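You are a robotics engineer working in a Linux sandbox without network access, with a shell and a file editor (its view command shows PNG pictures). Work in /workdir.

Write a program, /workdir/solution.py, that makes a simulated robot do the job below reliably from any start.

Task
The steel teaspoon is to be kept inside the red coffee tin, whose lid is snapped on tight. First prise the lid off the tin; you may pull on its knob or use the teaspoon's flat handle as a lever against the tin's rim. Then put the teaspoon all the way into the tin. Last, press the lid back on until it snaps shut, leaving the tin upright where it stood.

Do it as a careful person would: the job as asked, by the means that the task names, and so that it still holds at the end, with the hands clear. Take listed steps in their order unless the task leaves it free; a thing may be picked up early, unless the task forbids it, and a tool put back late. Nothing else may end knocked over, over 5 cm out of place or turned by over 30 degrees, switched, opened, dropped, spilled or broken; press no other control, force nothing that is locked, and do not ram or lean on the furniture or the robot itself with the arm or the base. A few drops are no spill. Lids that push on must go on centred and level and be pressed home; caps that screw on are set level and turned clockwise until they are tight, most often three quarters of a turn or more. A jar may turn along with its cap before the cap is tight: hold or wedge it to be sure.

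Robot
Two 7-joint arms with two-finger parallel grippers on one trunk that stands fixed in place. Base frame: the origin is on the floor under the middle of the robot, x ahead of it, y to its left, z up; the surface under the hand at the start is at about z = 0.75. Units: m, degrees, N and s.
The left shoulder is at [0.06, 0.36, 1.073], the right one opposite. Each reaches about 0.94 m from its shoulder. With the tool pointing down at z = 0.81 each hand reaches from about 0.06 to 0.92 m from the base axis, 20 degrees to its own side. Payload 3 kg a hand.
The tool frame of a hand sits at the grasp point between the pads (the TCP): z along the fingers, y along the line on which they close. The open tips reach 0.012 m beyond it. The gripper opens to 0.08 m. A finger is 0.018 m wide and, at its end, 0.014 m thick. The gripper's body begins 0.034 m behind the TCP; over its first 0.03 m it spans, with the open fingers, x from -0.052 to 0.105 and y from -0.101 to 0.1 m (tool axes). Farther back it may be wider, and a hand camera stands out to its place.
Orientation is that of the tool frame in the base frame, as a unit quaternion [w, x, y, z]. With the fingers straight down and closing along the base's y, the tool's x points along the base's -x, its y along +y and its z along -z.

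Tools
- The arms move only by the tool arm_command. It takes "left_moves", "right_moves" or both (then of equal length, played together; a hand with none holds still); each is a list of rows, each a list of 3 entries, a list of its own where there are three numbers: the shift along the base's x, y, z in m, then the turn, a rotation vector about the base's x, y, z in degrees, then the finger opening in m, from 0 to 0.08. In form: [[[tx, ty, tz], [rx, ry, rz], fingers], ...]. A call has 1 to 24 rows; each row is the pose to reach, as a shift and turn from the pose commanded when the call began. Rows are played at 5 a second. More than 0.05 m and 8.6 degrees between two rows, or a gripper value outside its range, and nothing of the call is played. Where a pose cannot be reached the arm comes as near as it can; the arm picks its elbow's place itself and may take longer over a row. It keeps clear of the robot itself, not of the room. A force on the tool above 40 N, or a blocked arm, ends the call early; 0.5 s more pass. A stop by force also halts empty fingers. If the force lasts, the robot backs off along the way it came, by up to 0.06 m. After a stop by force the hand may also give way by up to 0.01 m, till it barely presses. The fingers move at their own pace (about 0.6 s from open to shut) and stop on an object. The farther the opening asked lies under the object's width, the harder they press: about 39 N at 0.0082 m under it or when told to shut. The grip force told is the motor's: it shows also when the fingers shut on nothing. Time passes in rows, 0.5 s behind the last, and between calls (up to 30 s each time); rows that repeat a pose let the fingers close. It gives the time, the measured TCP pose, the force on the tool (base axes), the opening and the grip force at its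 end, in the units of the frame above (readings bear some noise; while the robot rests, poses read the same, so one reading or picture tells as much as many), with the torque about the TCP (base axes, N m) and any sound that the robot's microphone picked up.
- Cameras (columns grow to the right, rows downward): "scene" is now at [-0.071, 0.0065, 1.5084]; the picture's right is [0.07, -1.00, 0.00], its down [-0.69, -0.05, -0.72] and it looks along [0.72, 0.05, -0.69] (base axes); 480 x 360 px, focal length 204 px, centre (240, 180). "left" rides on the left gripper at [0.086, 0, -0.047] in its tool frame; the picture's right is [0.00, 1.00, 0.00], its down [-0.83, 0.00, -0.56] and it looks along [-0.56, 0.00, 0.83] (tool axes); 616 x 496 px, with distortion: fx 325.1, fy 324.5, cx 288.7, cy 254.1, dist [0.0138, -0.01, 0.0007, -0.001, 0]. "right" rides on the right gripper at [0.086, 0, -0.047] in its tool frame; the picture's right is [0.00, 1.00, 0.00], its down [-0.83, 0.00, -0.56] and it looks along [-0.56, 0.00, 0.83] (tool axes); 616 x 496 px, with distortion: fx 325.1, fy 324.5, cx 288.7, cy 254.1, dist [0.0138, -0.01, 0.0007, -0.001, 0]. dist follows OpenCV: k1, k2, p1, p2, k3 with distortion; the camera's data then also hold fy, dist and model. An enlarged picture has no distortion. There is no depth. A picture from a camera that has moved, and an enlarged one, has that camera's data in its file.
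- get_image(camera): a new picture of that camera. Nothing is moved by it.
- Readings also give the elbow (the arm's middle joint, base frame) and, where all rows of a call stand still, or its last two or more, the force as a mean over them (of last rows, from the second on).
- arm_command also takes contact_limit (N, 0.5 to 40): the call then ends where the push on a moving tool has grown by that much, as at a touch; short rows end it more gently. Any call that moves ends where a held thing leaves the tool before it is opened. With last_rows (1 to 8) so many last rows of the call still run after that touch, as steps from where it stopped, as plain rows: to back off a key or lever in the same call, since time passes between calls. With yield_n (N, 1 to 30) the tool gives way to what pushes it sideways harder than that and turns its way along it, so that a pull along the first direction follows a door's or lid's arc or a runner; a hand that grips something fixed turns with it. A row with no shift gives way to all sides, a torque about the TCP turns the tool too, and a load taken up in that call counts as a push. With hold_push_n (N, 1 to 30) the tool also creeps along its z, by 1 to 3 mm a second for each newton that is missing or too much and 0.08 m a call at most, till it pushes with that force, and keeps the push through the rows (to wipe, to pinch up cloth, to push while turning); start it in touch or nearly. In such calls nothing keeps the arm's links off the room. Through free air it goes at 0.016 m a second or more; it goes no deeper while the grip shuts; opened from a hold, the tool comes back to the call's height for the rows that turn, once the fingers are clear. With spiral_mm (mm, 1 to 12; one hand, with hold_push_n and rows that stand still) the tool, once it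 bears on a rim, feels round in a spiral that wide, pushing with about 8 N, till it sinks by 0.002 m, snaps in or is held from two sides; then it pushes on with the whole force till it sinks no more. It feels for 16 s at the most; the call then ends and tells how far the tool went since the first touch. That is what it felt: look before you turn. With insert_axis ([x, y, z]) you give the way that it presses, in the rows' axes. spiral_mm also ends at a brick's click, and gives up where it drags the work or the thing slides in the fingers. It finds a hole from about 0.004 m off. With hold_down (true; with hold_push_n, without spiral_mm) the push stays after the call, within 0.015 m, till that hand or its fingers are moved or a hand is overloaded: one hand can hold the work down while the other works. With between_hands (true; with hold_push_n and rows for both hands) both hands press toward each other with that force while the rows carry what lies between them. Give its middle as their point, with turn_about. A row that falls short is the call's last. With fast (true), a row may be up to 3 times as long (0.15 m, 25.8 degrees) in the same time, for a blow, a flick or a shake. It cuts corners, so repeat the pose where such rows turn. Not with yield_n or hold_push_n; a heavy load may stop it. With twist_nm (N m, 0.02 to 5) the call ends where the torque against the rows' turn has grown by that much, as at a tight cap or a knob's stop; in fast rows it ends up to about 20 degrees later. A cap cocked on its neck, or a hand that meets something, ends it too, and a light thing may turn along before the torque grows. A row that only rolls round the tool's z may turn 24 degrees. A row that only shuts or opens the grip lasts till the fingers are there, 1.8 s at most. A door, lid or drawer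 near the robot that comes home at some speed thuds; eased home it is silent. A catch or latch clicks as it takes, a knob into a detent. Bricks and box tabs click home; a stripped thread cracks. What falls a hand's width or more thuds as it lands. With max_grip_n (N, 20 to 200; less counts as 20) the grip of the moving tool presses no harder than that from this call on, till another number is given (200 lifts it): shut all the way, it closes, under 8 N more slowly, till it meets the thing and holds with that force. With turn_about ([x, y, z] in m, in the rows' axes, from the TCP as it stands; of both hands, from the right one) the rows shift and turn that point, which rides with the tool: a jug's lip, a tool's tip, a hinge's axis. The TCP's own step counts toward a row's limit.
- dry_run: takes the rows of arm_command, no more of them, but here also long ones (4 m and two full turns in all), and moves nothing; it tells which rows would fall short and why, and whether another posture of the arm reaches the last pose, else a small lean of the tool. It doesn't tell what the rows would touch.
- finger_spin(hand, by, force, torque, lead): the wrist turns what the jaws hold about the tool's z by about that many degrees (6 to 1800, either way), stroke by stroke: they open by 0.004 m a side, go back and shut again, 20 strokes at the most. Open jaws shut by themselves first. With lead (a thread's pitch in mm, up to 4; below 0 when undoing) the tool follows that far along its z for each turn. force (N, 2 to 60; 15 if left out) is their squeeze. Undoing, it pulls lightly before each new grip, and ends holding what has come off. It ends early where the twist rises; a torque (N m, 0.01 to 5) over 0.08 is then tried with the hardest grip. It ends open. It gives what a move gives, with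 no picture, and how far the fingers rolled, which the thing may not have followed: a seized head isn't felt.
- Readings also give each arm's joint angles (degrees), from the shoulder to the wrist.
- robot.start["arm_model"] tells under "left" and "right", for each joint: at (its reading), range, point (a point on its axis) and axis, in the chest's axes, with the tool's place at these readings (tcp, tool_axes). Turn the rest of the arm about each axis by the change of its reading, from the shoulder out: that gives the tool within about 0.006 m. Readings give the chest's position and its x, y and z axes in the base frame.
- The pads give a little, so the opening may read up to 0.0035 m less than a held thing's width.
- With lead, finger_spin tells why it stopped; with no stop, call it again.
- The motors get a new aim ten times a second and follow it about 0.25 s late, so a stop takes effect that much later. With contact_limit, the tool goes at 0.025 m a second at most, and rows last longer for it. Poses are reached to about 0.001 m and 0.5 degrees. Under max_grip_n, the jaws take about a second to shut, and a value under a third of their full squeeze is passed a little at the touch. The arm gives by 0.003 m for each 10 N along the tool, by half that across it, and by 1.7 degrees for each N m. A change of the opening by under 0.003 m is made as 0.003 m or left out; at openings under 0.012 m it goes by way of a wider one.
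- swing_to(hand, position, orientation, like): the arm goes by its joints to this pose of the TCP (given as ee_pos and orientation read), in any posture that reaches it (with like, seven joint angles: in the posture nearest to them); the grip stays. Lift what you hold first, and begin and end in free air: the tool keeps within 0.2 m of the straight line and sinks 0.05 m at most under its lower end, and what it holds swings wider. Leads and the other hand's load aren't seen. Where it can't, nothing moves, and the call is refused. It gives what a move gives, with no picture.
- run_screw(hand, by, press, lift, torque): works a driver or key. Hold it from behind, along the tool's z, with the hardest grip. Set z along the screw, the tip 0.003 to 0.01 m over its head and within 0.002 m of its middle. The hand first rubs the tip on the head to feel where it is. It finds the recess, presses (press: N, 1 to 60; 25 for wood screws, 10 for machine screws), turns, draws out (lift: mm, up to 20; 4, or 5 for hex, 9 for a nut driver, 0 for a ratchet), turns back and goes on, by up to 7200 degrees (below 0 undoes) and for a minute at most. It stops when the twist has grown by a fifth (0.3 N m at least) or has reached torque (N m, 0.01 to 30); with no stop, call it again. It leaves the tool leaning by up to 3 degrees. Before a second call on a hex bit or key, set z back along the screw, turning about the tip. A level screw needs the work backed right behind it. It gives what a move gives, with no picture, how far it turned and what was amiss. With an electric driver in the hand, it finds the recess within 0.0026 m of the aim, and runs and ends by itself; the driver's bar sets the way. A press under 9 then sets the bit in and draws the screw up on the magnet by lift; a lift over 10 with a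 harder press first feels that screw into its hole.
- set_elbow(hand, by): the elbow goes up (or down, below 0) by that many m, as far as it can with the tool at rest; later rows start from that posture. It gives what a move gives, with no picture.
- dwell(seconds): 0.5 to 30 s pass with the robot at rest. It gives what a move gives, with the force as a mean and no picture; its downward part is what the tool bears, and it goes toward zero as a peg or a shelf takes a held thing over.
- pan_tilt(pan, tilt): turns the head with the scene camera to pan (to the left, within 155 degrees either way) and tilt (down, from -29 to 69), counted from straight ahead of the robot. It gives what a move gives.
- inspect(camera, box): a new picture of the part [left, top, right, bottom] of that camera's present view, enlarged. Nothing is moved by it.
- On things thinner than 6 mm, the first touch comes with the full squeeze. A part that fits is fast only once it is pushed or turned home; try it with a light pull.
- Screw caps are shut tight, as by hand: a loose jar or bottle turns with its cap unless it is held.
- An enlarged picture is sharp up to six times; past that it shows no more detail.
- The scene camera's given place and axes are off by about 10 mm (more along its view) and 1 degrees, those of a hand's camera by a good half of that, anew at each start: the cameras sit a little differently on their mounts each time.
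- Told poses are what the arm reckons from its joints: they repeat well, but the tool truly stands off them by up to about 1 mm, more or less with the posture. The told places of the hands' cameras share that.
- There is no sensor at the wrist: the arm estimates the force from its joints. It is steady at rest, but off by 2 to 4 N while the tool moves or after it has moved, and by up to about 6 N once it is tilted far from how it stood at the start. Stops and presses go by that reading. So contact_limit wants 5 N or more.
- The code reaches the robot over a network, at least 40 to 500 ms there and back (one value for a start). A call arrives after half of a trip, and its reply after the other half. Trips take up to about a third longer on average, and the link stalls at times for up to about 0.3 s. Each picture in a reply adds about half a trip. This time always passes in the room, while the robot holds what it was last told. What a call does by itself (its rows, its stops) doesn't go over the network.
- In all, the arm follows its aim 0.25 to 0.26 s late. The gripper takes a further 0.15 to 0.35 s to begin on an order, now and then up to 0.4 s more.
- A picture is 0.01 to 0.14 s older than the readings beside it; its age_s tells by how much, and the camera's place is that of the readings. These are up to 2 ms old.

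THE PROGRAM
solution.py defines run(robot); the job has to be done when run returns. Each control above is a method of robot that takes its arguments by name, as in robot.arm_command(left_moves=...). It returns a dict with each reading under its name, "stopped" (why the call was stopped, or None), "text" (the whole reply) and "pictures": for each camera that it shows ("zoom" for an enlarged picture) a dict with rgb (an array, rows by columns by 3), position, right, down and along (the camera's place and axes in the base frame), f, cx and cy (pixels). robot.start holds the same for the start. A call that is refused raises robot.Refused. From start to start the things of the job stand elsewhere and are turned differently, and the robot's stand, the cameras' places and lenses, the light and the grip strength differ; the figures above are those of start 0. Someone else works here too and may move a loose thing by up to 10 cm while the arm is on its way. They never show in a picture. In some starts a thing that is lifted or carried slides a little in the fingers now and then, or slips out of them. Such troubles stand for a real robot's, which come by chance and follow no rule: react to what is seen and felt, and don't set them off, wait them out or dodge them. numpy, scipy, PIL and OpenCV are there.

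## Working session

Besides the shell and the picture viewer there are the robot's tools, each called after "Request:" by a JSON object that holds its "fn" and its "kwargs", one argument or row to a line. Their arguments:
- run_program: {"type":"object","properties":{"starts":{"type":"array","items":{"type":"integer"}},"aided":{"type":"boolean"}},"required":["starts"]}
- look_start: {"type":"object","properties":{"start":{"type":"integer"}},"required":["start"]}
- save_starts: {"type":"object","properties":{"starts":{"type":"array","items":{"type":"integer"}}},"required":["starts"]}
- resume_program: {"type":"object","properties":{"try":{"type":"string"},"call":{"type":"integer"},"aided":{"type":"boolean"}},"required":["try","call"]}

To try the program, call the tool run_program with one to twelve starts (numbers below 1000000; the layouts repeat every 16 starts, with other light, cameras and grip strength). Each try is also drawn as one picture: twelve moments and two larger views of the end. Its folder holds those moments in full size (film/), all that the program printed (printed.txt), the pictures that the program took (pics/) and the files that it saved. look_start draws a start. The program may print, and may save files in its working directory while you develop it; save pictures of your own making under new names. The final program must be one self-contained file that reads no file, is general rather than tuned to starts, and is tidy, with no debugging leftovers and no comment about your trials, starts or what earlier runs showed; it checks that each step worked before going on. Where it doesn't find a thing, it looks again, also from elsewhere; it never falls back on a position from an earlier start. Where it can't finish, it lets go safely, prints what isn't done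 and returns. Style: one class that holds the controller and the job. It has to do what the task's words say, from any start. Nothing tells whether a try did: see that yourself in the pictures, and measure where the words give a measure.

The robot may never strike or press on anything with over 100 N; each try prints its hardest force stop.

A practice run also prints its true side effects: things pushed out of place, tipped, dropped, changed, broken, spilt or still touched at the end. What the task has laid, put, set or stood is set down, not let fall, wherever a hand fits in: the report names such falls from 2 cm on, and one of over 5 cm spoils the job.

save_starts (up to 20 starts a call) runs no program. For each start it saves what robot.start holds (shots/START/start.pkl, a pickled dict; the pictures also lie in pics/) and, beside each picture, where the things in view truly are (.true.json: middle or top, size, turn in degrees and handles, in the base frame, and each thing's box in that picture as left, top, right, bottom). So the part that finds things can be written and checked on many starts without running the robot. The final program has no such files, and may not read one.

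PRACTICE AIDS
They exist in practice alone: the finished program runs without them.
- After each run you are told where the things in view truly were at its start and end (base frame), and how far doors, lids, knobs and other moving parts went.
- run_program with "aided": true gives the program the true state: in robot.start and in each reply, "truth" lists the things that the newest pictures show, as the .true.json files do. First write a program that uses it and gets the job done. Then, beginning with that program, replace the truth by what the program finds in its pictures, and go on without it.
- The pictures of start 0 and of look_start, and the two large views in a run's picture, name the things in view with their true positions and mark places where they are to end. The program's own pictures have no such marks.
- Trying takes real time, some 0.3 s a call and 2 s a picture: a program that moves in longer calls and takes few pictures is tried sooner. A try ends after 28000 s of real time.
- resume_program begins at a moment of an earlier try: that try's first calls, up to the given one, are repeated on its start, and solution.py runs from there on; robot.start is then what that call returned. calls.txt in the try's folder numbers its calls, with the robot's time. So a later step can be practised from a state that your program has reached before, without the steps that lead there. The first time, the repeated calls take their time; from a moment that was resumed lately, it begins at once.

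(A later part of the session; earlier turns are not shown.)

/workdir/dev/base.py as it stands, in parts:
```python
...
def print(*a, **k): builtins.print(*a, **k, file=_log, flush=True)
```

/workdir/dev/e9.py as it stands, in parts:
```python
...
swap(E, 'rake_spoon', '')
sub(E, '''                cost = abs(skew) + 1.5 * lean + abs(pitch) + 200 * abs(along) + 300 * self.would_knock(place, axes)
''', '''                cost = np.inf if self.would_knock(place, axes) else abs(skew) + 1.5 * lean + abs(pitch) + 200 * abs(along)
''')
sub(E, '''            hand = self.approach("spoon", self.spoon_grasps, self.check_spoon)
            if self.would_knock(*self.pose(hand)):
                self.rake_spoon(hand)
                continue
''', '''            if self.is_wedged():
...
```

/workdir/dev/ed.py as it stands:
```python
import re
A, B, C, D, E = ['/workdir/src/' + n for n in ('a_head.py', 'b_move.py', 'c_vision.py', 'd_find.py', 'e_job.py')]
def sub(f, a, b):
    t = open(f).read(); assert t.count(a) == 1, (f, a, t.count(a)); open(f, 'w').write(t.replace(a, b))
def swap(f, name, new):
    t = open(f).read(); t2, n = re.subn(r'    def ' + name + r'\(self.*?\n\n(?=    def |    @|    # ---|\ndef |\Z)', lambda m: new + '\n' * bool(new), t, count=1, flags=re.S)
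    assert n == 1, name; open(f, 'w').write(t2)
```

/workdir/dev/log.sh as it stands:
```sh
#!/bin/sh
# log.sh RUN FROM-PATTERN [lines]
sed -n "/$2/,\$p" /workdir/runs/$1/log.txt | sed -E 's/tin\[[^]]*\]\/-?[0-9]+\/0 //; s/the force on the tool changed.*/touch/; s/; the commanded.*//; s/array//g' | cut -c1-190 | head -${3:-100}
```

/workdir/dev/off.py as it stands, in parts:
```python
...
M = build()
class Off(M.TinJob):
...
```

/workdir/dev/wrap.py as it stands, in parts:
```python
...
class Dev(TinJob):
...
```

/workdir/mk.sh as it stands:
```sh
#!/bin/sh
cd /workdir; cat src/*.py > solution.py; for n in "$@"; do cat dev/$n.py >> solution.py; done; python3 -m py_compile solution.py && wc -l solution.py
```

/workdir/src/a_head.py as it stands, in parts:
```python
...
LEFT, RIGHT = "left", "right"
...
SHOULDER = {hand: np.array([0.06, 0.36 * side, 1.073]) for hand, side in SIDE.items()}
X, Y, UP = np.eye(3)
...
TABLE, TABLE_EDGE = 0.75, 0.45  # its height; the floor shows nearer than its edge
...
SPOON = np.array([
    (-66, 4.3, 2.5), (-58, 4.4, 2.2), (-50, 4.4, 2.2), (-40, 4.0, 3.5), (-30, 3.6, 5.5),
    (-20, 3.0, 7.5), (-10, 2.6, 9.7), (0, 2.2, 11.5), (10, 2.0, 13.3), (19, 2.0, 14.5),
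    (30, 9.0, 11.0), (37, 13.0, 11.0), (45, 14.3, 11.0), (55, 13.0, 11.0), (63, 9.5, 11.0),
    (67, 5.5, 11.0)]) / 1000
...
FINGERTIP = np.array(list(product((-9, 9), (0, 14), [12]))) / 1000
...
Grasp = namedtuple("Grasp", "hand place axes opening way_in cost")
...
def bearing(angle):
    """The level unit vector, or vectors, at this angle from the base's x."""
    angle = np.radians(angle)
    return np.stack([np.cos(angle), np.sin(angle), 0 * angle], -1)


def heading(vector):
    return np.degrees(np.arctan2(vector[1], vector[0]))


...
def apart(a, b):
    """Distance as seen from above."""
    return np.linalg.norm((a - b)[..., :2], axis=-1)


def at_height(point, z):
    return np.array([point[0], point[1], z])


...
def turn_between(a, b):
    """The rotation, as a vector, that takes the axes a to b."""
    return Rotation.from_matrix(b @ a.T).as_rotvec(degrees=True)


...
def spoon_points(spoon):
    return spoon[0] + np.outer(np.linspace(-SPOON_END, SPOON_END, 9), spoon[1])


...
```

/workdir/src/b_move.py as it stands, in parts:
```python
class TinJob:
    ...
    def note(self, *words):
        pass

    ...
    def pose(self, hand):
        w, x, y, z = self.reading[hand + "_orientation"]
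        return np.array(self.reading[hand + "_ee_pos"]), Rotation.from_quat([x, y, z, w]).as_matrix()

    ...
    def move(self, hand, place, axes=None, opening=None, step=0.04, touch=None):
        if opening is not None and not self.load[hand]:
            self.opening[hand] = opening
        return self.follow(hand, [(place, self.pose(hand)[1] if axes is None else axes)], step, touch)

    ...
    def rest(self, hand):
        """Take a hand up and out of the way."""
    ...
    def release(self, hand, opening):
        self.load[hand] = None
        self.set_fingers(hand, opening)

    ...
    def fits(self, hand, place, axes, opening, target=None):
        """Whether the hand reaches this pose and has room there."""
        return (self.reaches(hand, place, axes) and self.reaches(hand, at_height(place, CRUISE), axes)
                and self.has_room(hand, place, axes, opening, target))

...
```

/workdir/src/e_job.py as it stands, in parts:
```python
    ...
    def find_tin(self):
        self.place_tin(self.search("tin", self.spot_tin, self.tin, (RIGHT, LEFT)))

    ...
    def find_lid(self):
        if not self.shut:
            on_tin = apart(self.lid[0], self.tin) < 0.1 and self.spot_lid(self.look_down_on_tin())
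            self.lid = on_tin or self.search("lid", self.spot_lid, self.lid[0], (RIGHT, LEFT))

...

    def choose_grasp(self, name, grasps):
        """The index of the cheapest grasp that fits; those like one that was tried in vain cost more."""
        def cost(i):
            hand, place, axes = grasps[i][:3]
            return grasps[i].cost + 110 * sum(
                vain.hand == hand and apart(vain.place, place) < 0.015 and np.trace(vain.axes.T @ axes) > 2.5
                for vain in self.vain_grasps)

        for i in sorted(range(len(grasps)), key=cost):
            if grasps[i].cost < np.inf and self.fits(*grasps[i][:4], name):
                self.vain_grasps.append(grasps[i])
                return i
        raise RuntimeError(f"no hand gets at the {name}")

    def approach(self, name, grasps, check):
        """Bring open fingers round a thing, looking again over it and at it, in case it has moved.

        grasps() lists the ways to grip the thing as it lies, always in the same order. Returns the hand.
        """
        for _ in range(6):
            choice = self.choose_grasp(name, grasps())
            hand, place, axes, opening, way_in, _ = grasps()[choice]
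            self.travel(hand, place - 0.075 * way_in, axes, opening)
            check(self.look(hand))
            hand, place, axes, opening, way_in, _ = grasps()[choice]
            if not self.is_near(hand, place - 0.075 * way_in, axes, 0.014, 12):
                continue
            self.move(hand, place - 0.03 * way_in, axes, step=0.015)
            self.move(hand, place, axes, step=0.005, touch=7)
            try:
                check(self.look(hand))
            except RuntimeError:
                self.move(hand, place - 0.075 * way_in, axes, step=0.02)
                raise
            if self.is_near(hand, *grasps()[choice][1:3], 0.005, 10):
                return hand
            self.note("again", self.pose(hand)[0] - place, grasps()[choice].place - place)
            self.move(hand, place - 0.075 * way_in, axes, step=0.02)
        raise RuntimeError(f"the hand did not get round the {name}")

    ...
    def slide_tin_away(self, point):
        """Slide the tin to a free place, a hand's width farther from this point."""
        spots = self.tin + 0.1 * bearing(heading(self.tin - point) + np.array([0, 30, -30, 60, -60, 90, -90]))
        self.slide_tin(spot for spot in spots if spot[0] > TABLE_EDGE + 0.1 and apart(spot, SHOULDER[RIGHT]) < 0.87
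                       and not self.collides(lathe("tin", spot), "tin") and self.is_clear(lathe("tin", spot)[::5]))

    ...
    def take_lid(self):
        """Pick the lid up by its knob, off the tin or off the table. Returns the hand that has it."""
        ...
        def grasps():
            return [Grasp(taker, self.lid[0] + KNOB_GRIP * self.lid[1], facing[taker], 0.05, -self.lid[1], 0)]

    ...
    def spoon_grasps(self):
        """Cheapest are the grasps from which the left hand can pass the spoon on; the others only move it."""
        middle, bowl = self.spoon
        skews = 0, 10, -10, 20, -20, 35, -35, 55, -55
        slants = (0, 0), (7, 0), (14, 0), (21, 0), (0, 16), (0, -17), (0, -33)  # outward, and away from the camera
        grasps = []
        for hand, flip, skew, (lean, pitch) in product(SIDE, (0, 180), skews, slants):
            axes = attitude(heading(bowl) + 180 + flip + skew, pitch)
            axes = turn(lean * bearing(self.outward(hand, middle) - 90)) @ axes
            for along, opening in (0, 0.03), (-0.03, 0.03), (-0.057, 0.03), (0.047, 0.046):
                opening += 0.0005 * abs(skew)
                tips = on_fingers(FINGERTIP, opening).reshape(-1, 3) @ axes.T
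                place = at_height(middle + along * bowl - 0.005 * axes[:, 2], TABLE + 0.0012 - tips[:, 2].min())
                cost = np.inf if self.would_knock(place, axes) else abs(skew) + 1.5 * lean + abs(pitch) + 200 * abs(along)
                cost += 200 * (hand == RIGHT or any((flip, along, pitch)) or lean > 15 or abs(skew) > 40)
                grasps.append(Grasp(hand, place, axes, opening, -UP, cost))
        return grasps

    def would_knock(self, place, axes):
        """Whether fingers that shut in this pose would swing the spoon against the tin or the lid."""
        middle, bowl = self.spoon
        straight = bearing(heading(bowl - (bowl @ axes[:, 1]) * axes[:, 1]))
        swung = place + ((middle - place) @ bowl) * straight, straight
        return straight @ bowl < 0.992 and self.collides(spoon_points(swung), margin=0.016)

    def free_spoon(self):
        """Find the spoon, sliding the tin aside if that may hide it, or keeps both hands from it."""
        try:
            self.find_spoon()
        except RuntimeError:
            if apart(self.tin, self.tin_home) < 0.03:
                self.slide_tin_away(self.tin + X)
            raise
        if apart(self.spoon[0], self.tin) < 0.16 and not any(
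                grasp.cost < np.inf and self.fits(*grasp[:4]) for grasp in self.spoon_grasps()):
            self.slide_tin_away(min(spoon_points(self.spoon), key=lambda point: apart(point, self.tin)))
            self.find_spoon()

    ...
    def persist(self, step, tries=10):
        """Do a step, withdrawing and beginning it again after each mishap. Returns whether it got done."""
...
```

Request:
{"fn": "run_program", "kwargs": {
  "starts": [45,55,59,60,61,62,63,71],
  "aided": true
}}

```text
start 45: the program ran to its end; ended at 295 s after 170 calls; force stops 0; side effects: none; picture: runs/033_start45/film.png
truly, at the start (base frame, m): red coffee tin middle [0.755, -0.028, 0.817], turned 74.0 degrees; teaspoon middle [0.633, 0.073, 0.757], turned -91.0 degrees; coffee tin lid middle [0.755, -0.028, 0.893], turned 74.0 degrees; mug middle [0.8, 0.35, 0.797], turned -160.0 degrees
truly, at the end (base frame, m): red coffee tin middle [0.762, -0.037, 0.817], turned 74.0 degrees; teaspoon middle [0.76, -0.037, 0.804], turned 23.0 degrees
truly, parts that move: gas knob turns from 0 (shut) to 120 (open) degrees: 0 at the start, 0 to 0 on the way, 0 at the end; igniter button slides from 0 (shut) to 4 (open) mm: -0 at the start, -0 to -0 on the way, -0 at the end
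Mishap: the spoon is not where it was.
Mishap: the spoon slipped out of the left hand.
Mishap: staged drop.
The spoon is in the shut tin.
t=295 calls=170 shots=42 cpu=15

start 55: the program ran to its end; ended at 357 s after 198 calls; force stops 0; side effects: none; picture: runs/033_start55/film.png
truly, at the start (base frame, m): red coffee tin middle [0.674, -0.112, 0.817], turned -147.0 degrees; teaspoon middle [0.652, 0.106, 0.757], turned 109.0 degrees; coffee tin lid middle [0.674, -0.112, 0.893], turned -147.0 degrees
truly, at the end (base frame, m): red coffee tin middle [0.675, -0.106, 0.817], turned -142.0 degrees; teaspoon middle [0.676, -0.107, 0.806], turned 36.0 degrees; coffee tin lid middle [0.675, -0.106, 0.893], turned -125.0 degrees
truly, parts that move: igniter button slides from 0 (shut) to 4 (open) mm: -0 at the start, -0 to -0 on the way, -0 at the end
Mishap: staged drop.
Mishap: the spoon slipped out of the left hand.
Mishap: the spoon slipped out of the right hand.
The spoon is in the shut tin.
t=356 calls=198 shots=47 cpu=16

start 59: the program ran to its end; ended at 387 s after 217 calls; force stops 0; side effects: none; picture: runs/033_start59/film.png
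truly, at the start (base frame, m): red coffee tin middle [0.697, -0.052, 0.817], turned -151.0 degrees; teaspoon middle [0.508, 0.042, 0.757], turned 123.0 degrees; coffee tin lid middle [0.697, -0.052, 0.893], turned -151.0 degrees; mug middle [0.8, 0.35, 0.797], turned -160.0 degrees
truly, at the end (base frame, m): red coffee tin middle [0.697, -0.048, 0.817], turned -151.0 degrees; teaspoon middle [0.695, -0.045, 0.806], turned 33.0 degrees; coffee tin lid middle [0.698, -0.049, 0.892], turned -136.0 degrees
Mishap: staged drop.
Mishap: the left hand did not get the spoon.
Mishap: the left hand did not get the spoon.
Mishap: the left hand did not get the spoon.
The spoon is in the shut tin.
t=387 calls=217 shots=54 cpu=18

start 60: the program ran to its end; ended at 615 s after 335 calls; force stops 1, the hardest at 40 N; side effects: none; picture: runs/033_start60/film.png
truly, at the start (base frame, m): red coffee tin middle [0.634, -0.173, 0.817], turned 24.0 degrees; teaspoon middle [0.559, 0.148, 0.757], turned -34.0 degrees; coffee tin lid middle [0.634, -0.173, 0.893], turned 24.0 degrees
truly, at the end (base frame, m): red coffee tin middle [0.644, -0.17, 0.817], turned 25.0 degrees; teaspoon middle [0.643, -0.167, 0.806], turned 30.0 degrees; coffee tin lid middle [0.644, -0.17, 0.893], turned 33.0 degrees
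truly, parts that move: igniter button slides from 0 (shut) to 4 (open) mm: -0 at the start, -0 to -0 on the way, -0 at the end; gas knob turns from 0 (shut) to 120 (open) degrees: 0 at the start, 0 to 0 on the way, 0 at the end
Mishap: the left arm was stopped.
Mishap: the spoon slipped out of the left hand.
Mishap: the spoon slipped out of the left hand.
Mishap: the spoon slipped out of the left hand.
Mishap: staged drop.
Mishap: the right hand did not get the spoon.
Mishap: the spoon slipped out of the right hand.
Mishap: the right hand did not get the spoon.
Mishap: the spoon slipped out of the left hand.
The spoon is in the shut tin.
t=615 calls=335 shots=81 cpu=34

start 61: the program ran to its end; ended at 278 s after 158 calls; force stops 0; side effects: none; picture: runs/033_start61/film.png
truly, at the start (base frame, m): red coffee tin middle [0.755, -0.028, 0.817], turned 74.0 degrees; teaspoon middle [0.633, 0.073, 0.757], turned -91.0 degrees; coffee tin lid middle [0.755, -0.028, 0.893], turned 74.0 degrees
truly, at the end (base frame, m): red coffee tin middle [0.758, -0.036, 0.817], turned 74.0 degrees; teaspoon middle [0.753, -0.044, 0.814], turned 42.0 degrees
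truly, parts that move: gas knob turns from 0 (shut) to 120 (open) degrees: 0 at the start, 0 to 0 on the way, 0 at the end; igniter button slides from 0 (shut) to 4 (open) mm: -0 at the start, -0 to -0 on the way, -0 at the end
Mishap: staged drop.
Mishap: the spoon slipped out of the left hand.
Mishap: the lid slipped out of the right hand.
The spoon is in the shut tin.
t=278 calls=158 shots=39 cpu=14

start 62: the program ran to its end; ended at 512 s after 246 calls; force stops 0; side effects: none; picture: runs/033_start62/film.png
truly, at the start (base frame, m): red coffee tin middle [0.758, -0.005, 0.817], turned 66.0 degrees; teaspoon middle [0.698, 0.17, 0.757], turned 142.0 degrees; coffee tin lid middle [0.758, -0.005, 0.893], turned 66.0 degrees; mug middle [0.85, 0.35, 0.797], turned -160.0 degrees
truly, at the end (base frame, m): red coffee tin middle [0.759, -0.016, 0.817], turned 67.0 degrees; teaspoon middle [0.736, 0.072, 0.757], turned 10.0 degrees; coffee tin lid middle [0.64, -0.2, 0.772], turned 66.0 degrees
Mishap: the spoon is not where it was.
Mishap: staged drop.
Mishap: the left hand did not get the spoon.
Mishap: the left hand did not get the spoon.
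Mishap: the left hand did not get the spoon.
Mishap: the left hand did not get the spoon.
Mishap: the left hand did not get the spoon.
Mishap: the left hand did not get the spoon.
Mishap: the left hand did not get the spoon.
Mishap: the left hand did not get the spoon.
Not done: the spoon is not in the tin, and the lid is off.
t=512 calls=246 shots=67 cpu=27

start 63: the program ran to its end; ended at 276 s after 144 calls; force stops 0; side effects: none; picture: runs/033_start63/film.png
truly, at the start (base frame, m): red coffee tin middle [0.639, -0.115, 0.817], turned 154.0 degrees; teaspoon middle [0.513, 0.065, 0.757], turned 96.0 degrees; coffee tin lid middle [0.639, -0.115, 0.893], turned 154.0 degrees
truly, at the end (base frame, m): red coffee tin middle [0.636, -0.112, 0.817], turned 153.0 degrees; teaspoon middle [0.636, -0.112, 0.806], turned -2.0 degrees; coffee tin lid middle [0.636, -0.112, 0.892], turned 173.0 degrees
truly, parts that move: igniter button slides from 0 (shut) to 4 (open) mm: -0 at the start, -0 to -0 on the way, -0 at the end
Mishap: staged drop.
The spoon is in the shut tin.
t=276 calls=144 shots=36 cpu=10

start 71: the program ran to its end; ended at 289 s after 147 calls; force stops 0; side effects: none; picture: runs/033_start71/film.png
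truly, at the start (base frame, m): red coffee tin middle [0.674, -0.112, 0.817], turned -147.0 degrees; teaspoon middle [0.652, 0.106, 0.757], turned 109.0 degrees; coffee tin lid middle [0.674, -0.112, 0.893], turned -147.0 degrees
truly, at the end (base frame, m): red coffee tin middle [0.673, -0.109, 0.817], turned -145.0 degrees; teaspoon middle [0.676, -0.111, 0.806], turned 55.0 degrees; coffee tin lid middle [0.673, -0.109, 0.892], turned -126.0 degrees
truly, parts that move: gas knob turns from 0 (shut) to 120 (open) degrees: 0 at the start, 0 to 0 on the way, 0 at the end; igniter button slides from 0 (shut) to 4 (open) mm: -0 at the start, -0 to -0 on the way, -0 at the end
Mishap: staged drop.
The spoon is in the shut tin.
t=289 calls=147 shots=36 cpu=10
```

```bash
cd /workdir && dev/log.sh 033_start62 STAGED 400 | grep -v "search\|tin still\|\. lid\|withdraw\|stow_spoon\|open_tin\|in tin" | grep -B3 -A1 "width" | head -50; echo; dev/log.sh 033_start59 STAGED 400 | grep -B3 -A1 "width" | head -40; echo; dev/log.sh 033_start60 prepare 500 | grep -B6 -A1 "!!! the \(left arm\|right hand\)"
```

```text
           . still 0.0
      grip t=134 #75 left spoon 0.0006 0.025099999999999997
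           . !!! the left hand did not get the spoon ('left', ([0.678 , 0.0586, 0.7706]), 0.0351) ('right', ([ 0.4798, -0.3599,  1.123 ]), 0.0394)
        . width 0.0351
           . shot 26 right #82 [ 0.6708 -0.0613  1.0893] oon[0.736, 0.072, 0.757]/10/13 lid[0.64, -0.2, 0.772]/66/0
--
           . still 0.0
      grip t=185 #99 left spoon 0.0006 0.025099999999999997
           . !!! the left hand did not get the spoon ('left', ([0.671 , 0.0609, 0.7698]), 0.0351) ('right', ([ 0.4799, -0.3602,  1.1233]), 0.0394)
        . width 0.0351
           . shot 32 right #105 [ 0.6704 -0.0607  1.0895] oon[0.736, 0.072, 0.757]/10/13 lid[0.64, -0.2, 0.772]/66/0
--
           . still 0.0
      grip t=245 #124 left spoon 0.0006 0.025099999999999997
           . !!! the left hand did not get the spoon ('left', ([0.678 , 0.0597, 0.7701]), 0.0351) ('right', ([ 0.4803, -0.3605,  1.1236]), 0.0394)
        . width 0.0351
           . shot 38 right #131 [ 0.6696 -0.0605  1.0903] oon[0.736, 0.072, 0.757]/10/13 lid[0.64, -0.2, 0.772]/66/0
--
           . still 0.0
      grip t=292 #147 left spoon 0.0006 0.025099999999999997
           . !!! the left hand did not get the spoon ('left', ([0.6701, 0.0612, 0.7697]), 0.0351) ('right', ([ 0.4796, -0.3597,  1.1232]), 0.0394)
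        . width 0.0351
     . unwind left [-116.5, 43.1, 128.6, 134.0, -33.0, 78.2, 28.7]
--
           . still 0.0
      grip t=346 #171 left spoon 0.0006 0.025099999999999997
           . !!! the left hand did not get the spoon ('left', ([0.6753, 0.0587, 0.7703]), 0.0351) ('right', ([ 0.4804, -0.3601,  1.1224]), 0.0394)
        . width 0.0351
           . shot 50 right #178 [ 0.6703 -0.0603  1.089 ] oon[0.736, 0.072, 0.757]/10/13 lid[0.64, -0.2, 0.772]/66/0
--
           . still 0.0333
      grip t=399 #195 left spoon 0.0006 0.025099999999999997
           . !!! the left hand did not get the spoon ('left', ([0.6711, 0.0614, 0.7701]), 0.0351) ('right', ([ 0.4799, -0.3599,  1.1231]), 0.0394)
        . width 0.0351
           . shot 56 right #201 [ 0.6703 -0.061   1.0899] oon[0.736, 0.072, 0.757]/10/13 lid[0.64, -0.2, 0.772]/66/0
--
           . still 0.0
      grip t=449 #218 left spoon 0.0006 0.025099999999999997
           . !!! the left hand did not get the spoon ('left', ([0.6778, 0.0591, 0.7701]), 0.0351) ('right', ([ 0.4801, -0.3601,  1.1237]), 0.0394)
        . width 0.0351
     . unwind left [-132.2, 33.2, 139.3, 135.0, -21.9, 72.8, 19.2]
--
           . still 0.0
      grip t=502 #242 left spoon 0.0006 0.025099999999999997
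           . !!! the left hand did not get the spoon ('left', ([0.6712, 0.0614, 0.77  ]), 0.0351) ('right', ([ 0.4798, -0.3595,  1.1225]), 0.0394)
        . width 0.0351

           . still 0.0
      grip t=100 #59 left spoon 0.0006 0.0203
           . !!! the left hand did not get the spoon ('left', ([0.6406, 0.0438, 0.7682]), 0.03) ('right', ([ 0.4798, -0.3601,  1.1232]), 0.0404)
        . width 0.03
withdraw t=104 #61
--
           . still 0.0556
      grip t=147 #83 left spoon 0.0006 0.019999999999999997
           . !!! the left hand did not get the spoon ('left', ([0.6432, 0.0429, 0.7675]), 0.03) ('right', ([ 0.4798, -0.3596,  1.1232]), 0.0404)
        . width 0.03
withdraw t=151 #85
--
           . still 0.0
      grip t=191 #106 left spoon 0.0006 0.0249
           . !!! the left hand did not get the spoon ('left', ([0.6422, 0.0394, 0.767 ]), 0.0349) ('right', ([ 0.4803, -0.36  ,  1.1228]), 0.0404)
        . width 0.0349
withdraw t=196 #108
--
           . shot 41 left #146 [0.6884 0.0202 0.7629] oon[0.693, 0.021, 0.757]/-3/5 lid[0.58, -0.261, 0.772]/-151/0
           . still 0.0
      grip t=266 #146 left spoon 0.0006 0.019999999999999997
        . width 0.0053
   pass_spoon t=269 #148
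        . pass [0.58 0.1  0.85]
      grip t=279 #152 right spoon 0.0006 0.012
        . width 0.0022
        . unwind left [-132.4, 33.8, 139.4, 135.7, -22.5, 71.7, 19.2]
--
           . shot 50 right #196 [ 0.5795 -0.2612  0.7928] oon[0.695, -0.045, 0.806]/33/51 lid[0.58, -0.261, 0.772]/-151/0
           . lid (([ 0.58  , -0.2607,  0.7498]), ([0.0374, 0.0134, 0.9992])) 0.9178
      grip t=358 #196 right lid 0.014 0.026
        . width 0.0193
        . shot 51 right #199 [ 0.5791 -0.2614  0.8271] oon[0.695, -0.045, 0.806]/33/51 lid[0.579, -0.261, 0.806]/-151/0

           . spoon 0.9989 [  0.5616   0.1479 -33.5      1.    ]
           . shot 12 left #30 [0.5623 0.1488 0.7628] oon[0.559, 0.148, 0.757]/-34/0 lid[0.598, -0.38, 0.772]/24/0
           . still 0.0
      grip t=44 #30 left spoon 0.0006 0.019999999999999997
        . width 0.0048
     . #35 stopped in row 4 (left hand): the force on the tool passed its limit at 40 N (the readings are from after the stop)
     . !!! the left arm was stopped ('left', ([ 0.5658, -0.1418,  0.8746]), 0.0048) ('right', ([ 0.4803, -0.3603,  1.1235]), 0.0396)
withdraw t=54 #35
--
      approach t=250 #137 spoon
           . shot 38 right #141 [ 0.5365 -0.2304  0.8435] oon[0.534, -0.23, 0.758]/123/176 lid[0.598, -0.38, 0.772]/24/0
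           . spoon 0.9078 [  0.5382  -0.2305 124.5     -1.    ]
           . shot 39 right #144 [ 0.5365 -0.2314  0.7708] oon[0.534, -0.231, 0.756]/123/177 lid[0.598, -0.38, 0.772]/24/0
           . still 0.0
      grip t=263 #144 right spoon 0.0006 0.047599999999999996
           . !!! the right hand did not get the spoon ('left', ([0.4802, 0.359 , 1.1219]), 0.0396) ('right', ([ 0.5365, -0.2312,  0.7695]), 0.057)
        . width 0.057
--
           . shot 54 right #205 [ 0.5637 -0.2765  0.845 ] oon[0.564, -0.217, 0.757]/89/18 lid[0.679, -0.398, 0.772]/-36/0
           . spoon 0.7006 [ 0.5651 -0.2167 88.     -1.    ]
           . still 0.0
           . shot 55 right #208 [ 0.5643 -0.2762  0.7705] oon[0.564, -0.217, 0.757]/89/18 lid[0.679, -0.398, 0.772]/-36/0
           . still 0.0
      grip t=383 #208 right spoon 0.0006 0.019999999999999997
           . !!! the right hand did not get the spoon ('left', ([0.4795, 0.3606, 1.1227]), 0.0396) ('right', ([ 0.5645, -0.2762,  0.7705]), 0.03)
        . width 0.03
```

```bash
cd /workdir/dev && cat > e13.py <<'E'
from ed import *
swap(E, 'choose_grasp', '''    def grasp_cost(self, grasp):
        """A grasp costs more for each one like it that was tried in vain."""
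        return grasp.cost + 210 * sum(
            vain.hand == grasp.hand and apart(vain.place, grasp.place) < 0.015
            and np.linalg.norm(turn_between(vain.axes, grasp.axes)) < 40 for vain in self.vain_grasps)

    def best_grasp(self, name, grasps, limit=np.inf):
        """The index of the cheapest grasp that fits and costs less than the limit, or None."""
        costs = [self.grasp_cost(grasp) for grasp in grasps]
        return next((i for i in np.argsort(costs, kind="stable")
                     if costs[i] < limit and self.fits(*grasps[i][:4], name)), None)
''')
sub(E, '''            choice = self.choose_grasp(name, grasps())
            hand, place, axes, opening, way_in, _ = grasps()[choice]
''', '''            choice = self.best_grasp(name, grasps())
            if choice is None:
                raise RuntimeError(f"no hand gets at the {name}")
            hand, place, axes, opening, way_in, _ = grasp = grasps()[choice]
            self.vain_grasps.append(grasp)
''')
sub(E, '''        if apart(self.spoon[0], self.tin) < 0.16 and not any(
                grasp.cost < np.inf and self.fits(*grasp[:4]) for grasp in self.spoon_grasps()):
''', '''        if apart(self.spoon[0], self.tin) < 0.16 and self.best_grasp("spoon", self.spoon_grasps(), 400) is None:
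''')
sub(E, '''                cost = np.inf if self.would_knock(place, axes) else abs(skew) + 1.5 * lean + abs(pitch) + 200 * abs(along)
                cost += 200 * (hand == RIGHT or any((flip, along, pitch)) or lean > 15 or abs(skew) > 40)
                grasps.append(Grasp(hand, place, axes, opening, -UP, cost))
''', '''                cost = abs(skew) + 1.5 * lean + abs(pitch) + 200 * abs(along)
                cost += 200 * (hand == RIGHT or any((flip, along, pitch)) or lean > 15 or abs(skew) > 40)
                pads_meet = place[2] - TABLE + (FINGERTIP * [1, 0, 1] @ axes[2]).min()
                if pads_meet > np.interp(along, SPOON[:, 0], SPOON[:, 2]) or self.would_knock(place, axes):
                    cost = np.inf
                grasps.append(Grasp(hand, place, axes, opening, -UP, cost))
''')
E
python3 e13.py && cat > t22.py <<'E'
from off import *
import collections
J = Off(); J.is_clear = lambda p: True
rng = np.random.default_rng(0); C = collections.Counter(); t0 = time.time()
class Stop(Exception): pass
def approach(name, grasps, check): raise Stop
J.approach = approach
for n in range(int(sys.argv[1])):
    J.tin = J.tin_home = np.array([rng.uniform(.63, .86), rng.uniform(-.18, 0), .75])
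    J.lid = (J.tin + [-.12, -.2, 0], M.UP)
    while 1:
        mid = J.tin + rng.uniform(0.05, 0.3) * M.bearing(rng.uniform(0, 360)); b = M.bearing(rng.uniform(0, 360))
        P = M.spoon_points((mid, b)); gap = M.apart(P, J.tin).min() - M.TIN_RADIUS
        if gap > 0.004 and M.apart(mid, J.lid[0]) > 0.17 and mid[0] > 0.46: break
    J.spoon = (mid, b); J.vain_grasps = []
    G = J.spoon_grasps(); i = J.best_grasp('spoon', G); near = M.apart(mid, J.tin) < 0.16
    if i is not None: C[near, 'direct' if G[i].cost < 200 else 'awkward'] += 1; continue
    res = 'none'
    if near:
        got = []
        orig = J.slide_tin
        def slide(spots):
            for s in spots:
                try: orig([s])
                except Stop: got.append(s); return
                except RuntimeError: pass
        J.slide_tin = slide; J.slide_tin_away(min(P, key=lambda p: M.apart(p, J.tin))); del J.slide_tin
        if not got: res = 'no slide'
        else:
            J.tin = got[0]; res = 'slid' if J.best_grasp('spoon', J.spoon_grasps()) is not None else 'slid, none'
    C[near, res] += 1
    if res != 'slid': print(res, J.tin_home[:2], mid[:2], round(M.heading(b)), min(M.apart(mid, s) for s in M.SHOULDER.values()).round(3))
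print(sorted(C.items()), time.time() - t0)
E
python3 t22.py 200
```

```text
slid, none [ 0.7765 -0.1314] [ 0.8364 -0.1252] -67 0.811
none [ 0.8176 -0.1795] [ 1.0761 -0.1241] -97 1.043
none [ 0.7936 -0.0122] [1.0843 0.0147] -49 1.081
none [ 0.8441 -0.1727] [ 1.0728 -0.1497] -87 1.034
none [ 0.7666 -0.0273] [ 1.0236 -0.0112] 131 1.025
none [ 0.7176 -0.1026] [ 0.8879 -0.128 ] -81 0.86
none [ 0.8168 -0.0598] [ 1.0755 -0.1901] -91 1.03
none [ 0.8399 -0.0421] [1.0341 0.158 ] 26 0.995
none [ 0.7359 -0.0887] [0.9425 0.0475] -152 0.936
slid, none [ 0.7807 -0.0155] [ 0.912  -0.0205] -79 0.917
none [ 0.7417 -0.1039] [0.972  0.0358] -105 0.968
none [ 0.854  -0.0893] [ 1.0583 -0.2122] 171 1.009
none [ 0.6944 -0.1457] [ 0.93   -0.0044] -109 0.94
none [ 0.847  -0.1441] [ 1.0231 -0.1174] 59 0.993
none [ 0.8211 -0.1488] [ 1.011  -0.1996] -102 0.964
none [ 0.8555 -0.0766] [ 1.0094 -0.3293] -80 0.95
none [ 0.8358 -0.1713] [0.9082 0.0169] 42 0.915
none [ 0.8567 -0.103 ] [1.0842 0.0246] -45 1.078
none [ 0.8466 -0.1329] [ 1.081  -0.3084] -14 1.022
none [ 0.6922 -0.0588] [ 0.9415 -0.0231] 135 0.944
none [ 0.8432 -0.1049] [1.0285 0.0043] -151 1.032
none [ 0.7993 -0.0368] [0.9337 0.1074] 30 0.909
none [ 0.7838 -0.1027] [ 1.0647 -0.0578] 67 1.049
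slid, none [ 0.8258 -0.02  ] [ 0.8946 -0.0159] 105 0.903
none [ 0.7266 -0.0068] [ 0.8833 -0.0576] 11 0.877
slid, none [ 0.8129 -0.1203] [ 0.8874 -0.0747] -95 0.875
none [ 0.8279 -0.0197] [0.9291 0.1261] 81 0.9
slid, none [ 0.8117 -0.0963] [ 0.9661 -0.1083] 150 0.94
none [ 0.8414 -0.1278] [1.0558 0.0076] -31 1.056
none [ 0.8082 -0.1446] [ 1.0099 -0.1267] 40 0.978
none [ 0.7116 -0.0978] [ 0.9083 -0.0625] 122 0.899
none [ 0.7924 -0.0575] [1.0047 0.0585] 38 0.992
slid, none [ 0.8408 -0.1532] [ 0.9133 -0.1667] -120 0.875
slid, none [ 0.7969 -0.0786] [0.8947 0.0327] 41 0.897
none [ 0.8069 -0.1764] [ 1.0626 -0.2979] -72 1.005
none [ 0.8181 -0.1178] [ 1.0405 -0.1339] -107 1.006
none [ 0.8385 -0.1776] [ 1.0031 -0.0622] -46 0.989
none [ 0.7558 -0.1134] [ 0.9561 -0.0923] 59 0.935
none [ 0.7341 -0.0378] [ 0.9636 -0.1987] -70 0.918
none [ 0.8021 -0.1709] [ 0.9898 -0.2511] 22 0.936
none [ 0.8278 -0.1481] [ 0.9432 -0.0232] 111 0.945
none [ 0.8319 -0.0616] [ 1.0297 -0.0216] 179 1.027
none [ 0.8561 -0.1665] [1.0001 0.0361] 122 0.994
none [ 0.7135 -0.1455] [ 0.9378 -0.1415] -78 0.905
[((np.False_, 'awkward'), 34), ((np.False_, 'direct'), 58), ((np.False_, 'none'), 37), ((np.True_, 'awkward'), 31), ((np.True_, 'direct'), 15), ((np.True_, 'slid'), 18), ((np.True_, 'slid, none'), 7)] 51.87849426269531
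```

```bash
cd /workdir && cat > dev/askew.py <<'E'
# stage: the lid falls on or beside the tin; closing goes on from there. No spoon.
def _run(s):
    s.persist(s.prepare)
    rng = np.random.default_rng(int(s.reading['clock'] * 1000))
    for offset in (rng.uniform(0.003, 0.02), rng.uniform(0.02, 0.045), rng.uniform(0.045, 0.08)):
        def stage():
            s.find_tin(); s.find_lid(); s.take_lid()
            place, axes = s.pose(RIGHT)
            s.move(RIGHT, at_height(s.tin + offset * bearing(rng.uniform(110, 300)), 0.955), step=0.02)
            s.release(RIGHT, 0.05); s.note('STAGED', offset); s.rest(RIGHT)
        if not s.persist(stage): break
        ok = s.persist(s.close_tin, 6)
        builtins.print(f'offset {offset:.3f} closed {ok}', s.truth['red coffee tin']['centre'], s.truth['coffee tin lid']['centre'])
        if not ok: break
    s.persist(s.withdraw)
Dev.run = _run
E
./mk.sh wrap askew
```

```text
1307 solution.py
```

Request:
{"fn": "run_program", "kwargs": {
  "starts": [45,40,43,44,41,39],
  "aided": true
}}

```text
start 45: the program ran to its end; ended at 309 s after 210 calls; force stops 0; side effects: coffee tin/cap was dropped, not set down; picture: runs/034_start45/film.png
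truly, at the start (base frame, m): red coffee tin middle [0.755, -0.028, 0.817], turned 74.0 degrees; teaspoon middle [0.633, 0.073, 0.757], turned -91.0 degrees; coffee tin lid middle [0.755, -0.028, 0.893], turned 74.0 degrees; mug middle [0.8, 0.35, 0.797], turned -160.0 degrees
truly, at the end (base frame, m): red coffee tin middle [0.755, -0.028, 0.817], turned 74.0 degrees; teaspoon middle [0.633, 0.073, 0.757], turned -91.0 degrees
truly, parts that move: gas knob turns from 0 (shut) to 120 (open) degrees: 0 at the start, 0 to 0 on the way, 0 at the end
offset 0.007 closed True [0.755, -0.028, 0.817] [0.755, -0.028, 0.892]
offset 0.033 closed True [0.755, -0.028, 0.817] [0.755, -0.028, 0.893]
Mishap: the lid slipped out of the right hand.
Mishap: the lid slipped out of the right hand.
offset 0.066 closed True [0.755, -0.028, 0.817] [0.755, -0.028, 0.892]
t=309 calls=210 shots=58 cpu=16

start 40: the program ran to its end; ended at 408 s after 232 calls; force stops 0; side effects: coffee tin/cap was dropped, not set down; picture: runs/034_start40/film.png
truly, at the start (base frame, m): red coffee tin middle [0.795, -0.126, 0.817], turned 171.0 degrees; teaspoon middle [0.759, 0.201, 0.757], turned -53.0 degrees; coffee tin lid middle [0.795, -0.126, 0.893], turned 171.0 degrees
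truly, at the end (base frame, m): red coffee tin middle [0.796, -0.126, 0.817], turned 171.0 degrees; teaspoon middle [0.759, 0.201, 0.757], turned -53.0 degrees
truly, parts that move: gas knob turns from 0 (shut) to 120 (open) degrees: 0 at the start, 0 to 0 on the way, 0 at the end; igniter button slides from 0 (shut) to 4 (open) mm: -0 at the start, -0 to -0 on the way, -0 at the end
Mishap: no hand gets at the lid.
Mishap: no hand gets at the lid.
Mishap: no hand gets at the lid.
offset 0.007 closed True [0.795, -0.126, 0.817] [0.795, -0.126, 0.893]
offset 0.033 closed True [0.795, -0.126, 0.817] [0.795, -0.126, 0.893]
offset 0.066 closed True [0.796, -0.126, 0.817] [0.796, -0.126, 0.893]
t=408 calls=232 shots=60 cpu=17

start 43: the program ran to its end; ended at 534 s after 286 calls; force stops 1, the hardest at 40 N; side effects: coffee tin/cap was dropped, not set down; picture: runs/034_start43/film.png
truly, at the start (base frame, m): red coffee tin middle [0.697, -0.052, 0.817], turned -151.0 degrees; teaspoon middle [0.508, 0.042, 0.757], turned 123.0 degrees; coffee tin lid middle [0.697, -0.052, 0.893], turned -151.0 degrees; mug middle [0.8, 0.35, 0.797], turned -160.0 degrees
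truly, at the end (base frame, m): red coffee tin middle [0.698, -0.051, 0.817], turned -153.0 degrees; teaspoon middle [0.482, 0.043, 0.757], turned 136.0 degrees; coffee tin lid middle [0.698, -0.051, 0.892], turned -97.0 degrees
truly, parts that move: gas knob turns from 0 (shut) to 120 (open) degrees: 0 at the start, 0 to 0 on the way, 0 at the end
offset 0.014 closed True [0.696, -0.052, 0.817] [0.696, -0.052, 0.893]
Mishap: the lid slipped out of the left hand.
offset 0.041 closed True [0.697, -0.052, 0.817] [0.697, -0.052, 0.893]
Mishap: the lid slipped out of the left hand.
offset 0.074 closed True [0.698, -0.051, 0.817] [0.698, -0.051, 0.892]
t=534 calls=286 shots=68 cpu=19

start 44: the program ran to its end; ended at 330 s after 193 calls; force stops 0; side effects: coffee tin/cap was dropped, not set down; picture: runs/034_start44/film.png
truly, at the start (base frame, m): red coffee tin middle [0.634, -0.173, 0.817], turned 24.0 degrees; teaspoon middle [0.559, 0.148, 0.757], turned -34.0 degrees; coffee tin lid middle [0.634, -0.173, 0.893], turned 24.0 degrees
truly, at the end (base frame, m): red coffee tin middle [0.634, -0.172, 0.817], turned 24.0 degrees; teaspoon middle [0.559, 0.148, 0.757], turned -34.0 degrees; coffee tin lid middle [0.634, -0.172, 0.893], turned -103.0 degrees
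truly, parts that move: igniter button slides from 0 (shut) to 4 (open) mm: -0 at the start, -0 to -0 on the way, -0 at the end; gas knob turns from 0 (shut) to 120 (open) degrees: 0 at the start, 0 to 0 on the way, 0 at the end
offset 0.013 closed True [0.634, -0.173, 0.817] [0.634, -0.173, 0.894]
Mishap: the lid slipped out of the right hand.
offset 0.023 closed True [0.634, -0.173, 0.817] [0.633, -0.173, 0.892]
offset 0.051 closed True [0.634, -0.172, 0.817] [0.634, -0.172, 0.893]
t=330 calls=193 shots=51 cpu=13

start 41: the program ran to its end; ended at 362 s after 196 calls; force stops 0; side effects: coffee tin/cap was dropped, not set down; picture: runs/034_start41/film.png
truly, at the start (base frame, m): red coffee tin middle [0.84, -0.155, 0.817], turned -179.0 degrees; teaspoon middle [0.625, 0.001, 0.757], turned -134.0 degrees; mug middle [0.85, 0.3, 0.797], turned -160.0 degrees
truly, at the end (base frame, m): red coffee tin middle [0.841, -0.155, 0.817], turned -179.0 degrees; teaspoon middle [0.625, 0.001, 0.757], turned -134.0 degrees
truly, parts that move: gas knob turns from 0 (shut) to 120 (open) degrees: 0 at the start, 0 to 0 on the way, 0 at the end; igniter button slides from 0 (shut) to 4 (open) mm: -0 at the start, -0 to -0 on the way, -0 at the end
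offset 0.012 closed True [0.84, -0.155, 0.817] [0.84, -0.155, 0.893]
offset 0.026 closed True [0.84, -0.155, 0.817] [0.84, -0.155, 0.893]
offset 0.056 closed True [0.841, -0.155, 0.817] [0.841, -0.155, 0.893]
t=362 calls=196 shots=52 cpu=14

start 39: the program ran to its end; ended at 421 s after 258 calls; force stops 0; side effects: coffee tin/cap on the floor; picture: runs/034_start39/film.png
truly, at the start (base frame, m): red coffee tin middle [0.674, -0.112, 0.817], turned -147.0 degrees; teaspoon middle [0.652, 0.106, 0.757], turned 109.0 degrees; coffee tin lid middle [0.674, -0.112, 0.893], turned -147.0 degrees
truly, at the end (base frame, m): red coffee tin middle [0.674, -0.112, 0.817], turned -147.0 degrees; teaspoon middle [0.652, 0.106, 0.757], turned 109.0 degrees
truly, parts that move: gas knob turns from 0 (shut) to 120 (open) degrees: 0 at the start, 0 to 0 on the way, 0 at the end; igniter button slides from 0 (shut) to 4 (open) mm: -0 at the start, -0 to -0 on the way, -0 at the end
offset 0.011 closed True [0.674, -0.112, 0.817] [0.674, -0.112, 0.893]
Mishap: the lid is nowhere to be seen.
Mishap: the lid is nowhere to be seen.
Mishap: the lid is nowhere to be seen.
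Mishap: the lid is nowhere to be seen.
Mishap: the lid is nowhere to be seen.
Mishap: the lid is not where it was.
offset 0.043 closed False [0.674, -0.112, 0.817] [0.636, -0.091, 0.935]
t=421 calls=258 shots=87 cpu=17
```

```bash
cd /workdir; ls; cat mk.sh; wc -l src/*.py; ls runs | tail -30
```

```text
__pycache__
dev
mk.sh
my
pics
runs
shots
solution.py
src
src_v1
src_v2
src_v3
start0
#!/bin/sh
cd /workdir; cat src/*.py > solution.py; for n in "$@"; do cat dev/$n.py >> solution.py; done; python3 -m py_compile solution.py && wc -l solution.py
  166 src/a_head.py
  232 src/b_move.py
  198 src/c_vision.py
  159 src/d_find.py
  484 src/e_job.py
 1239 total
030_start44
030_start45
030_start46
030_start47
031_start39
031_start40
031_start41
031_start43
031_start45
031_start46
032_start39
032_start43
032_start45
032_start46
032_start47
032_start48
033_start45
033_start55
033_start59
033_start60
033_start61
033_start62
033_start63
033_start71
034_start39
034_start40
034_start41
034_start43
034_start44
034_start45
```

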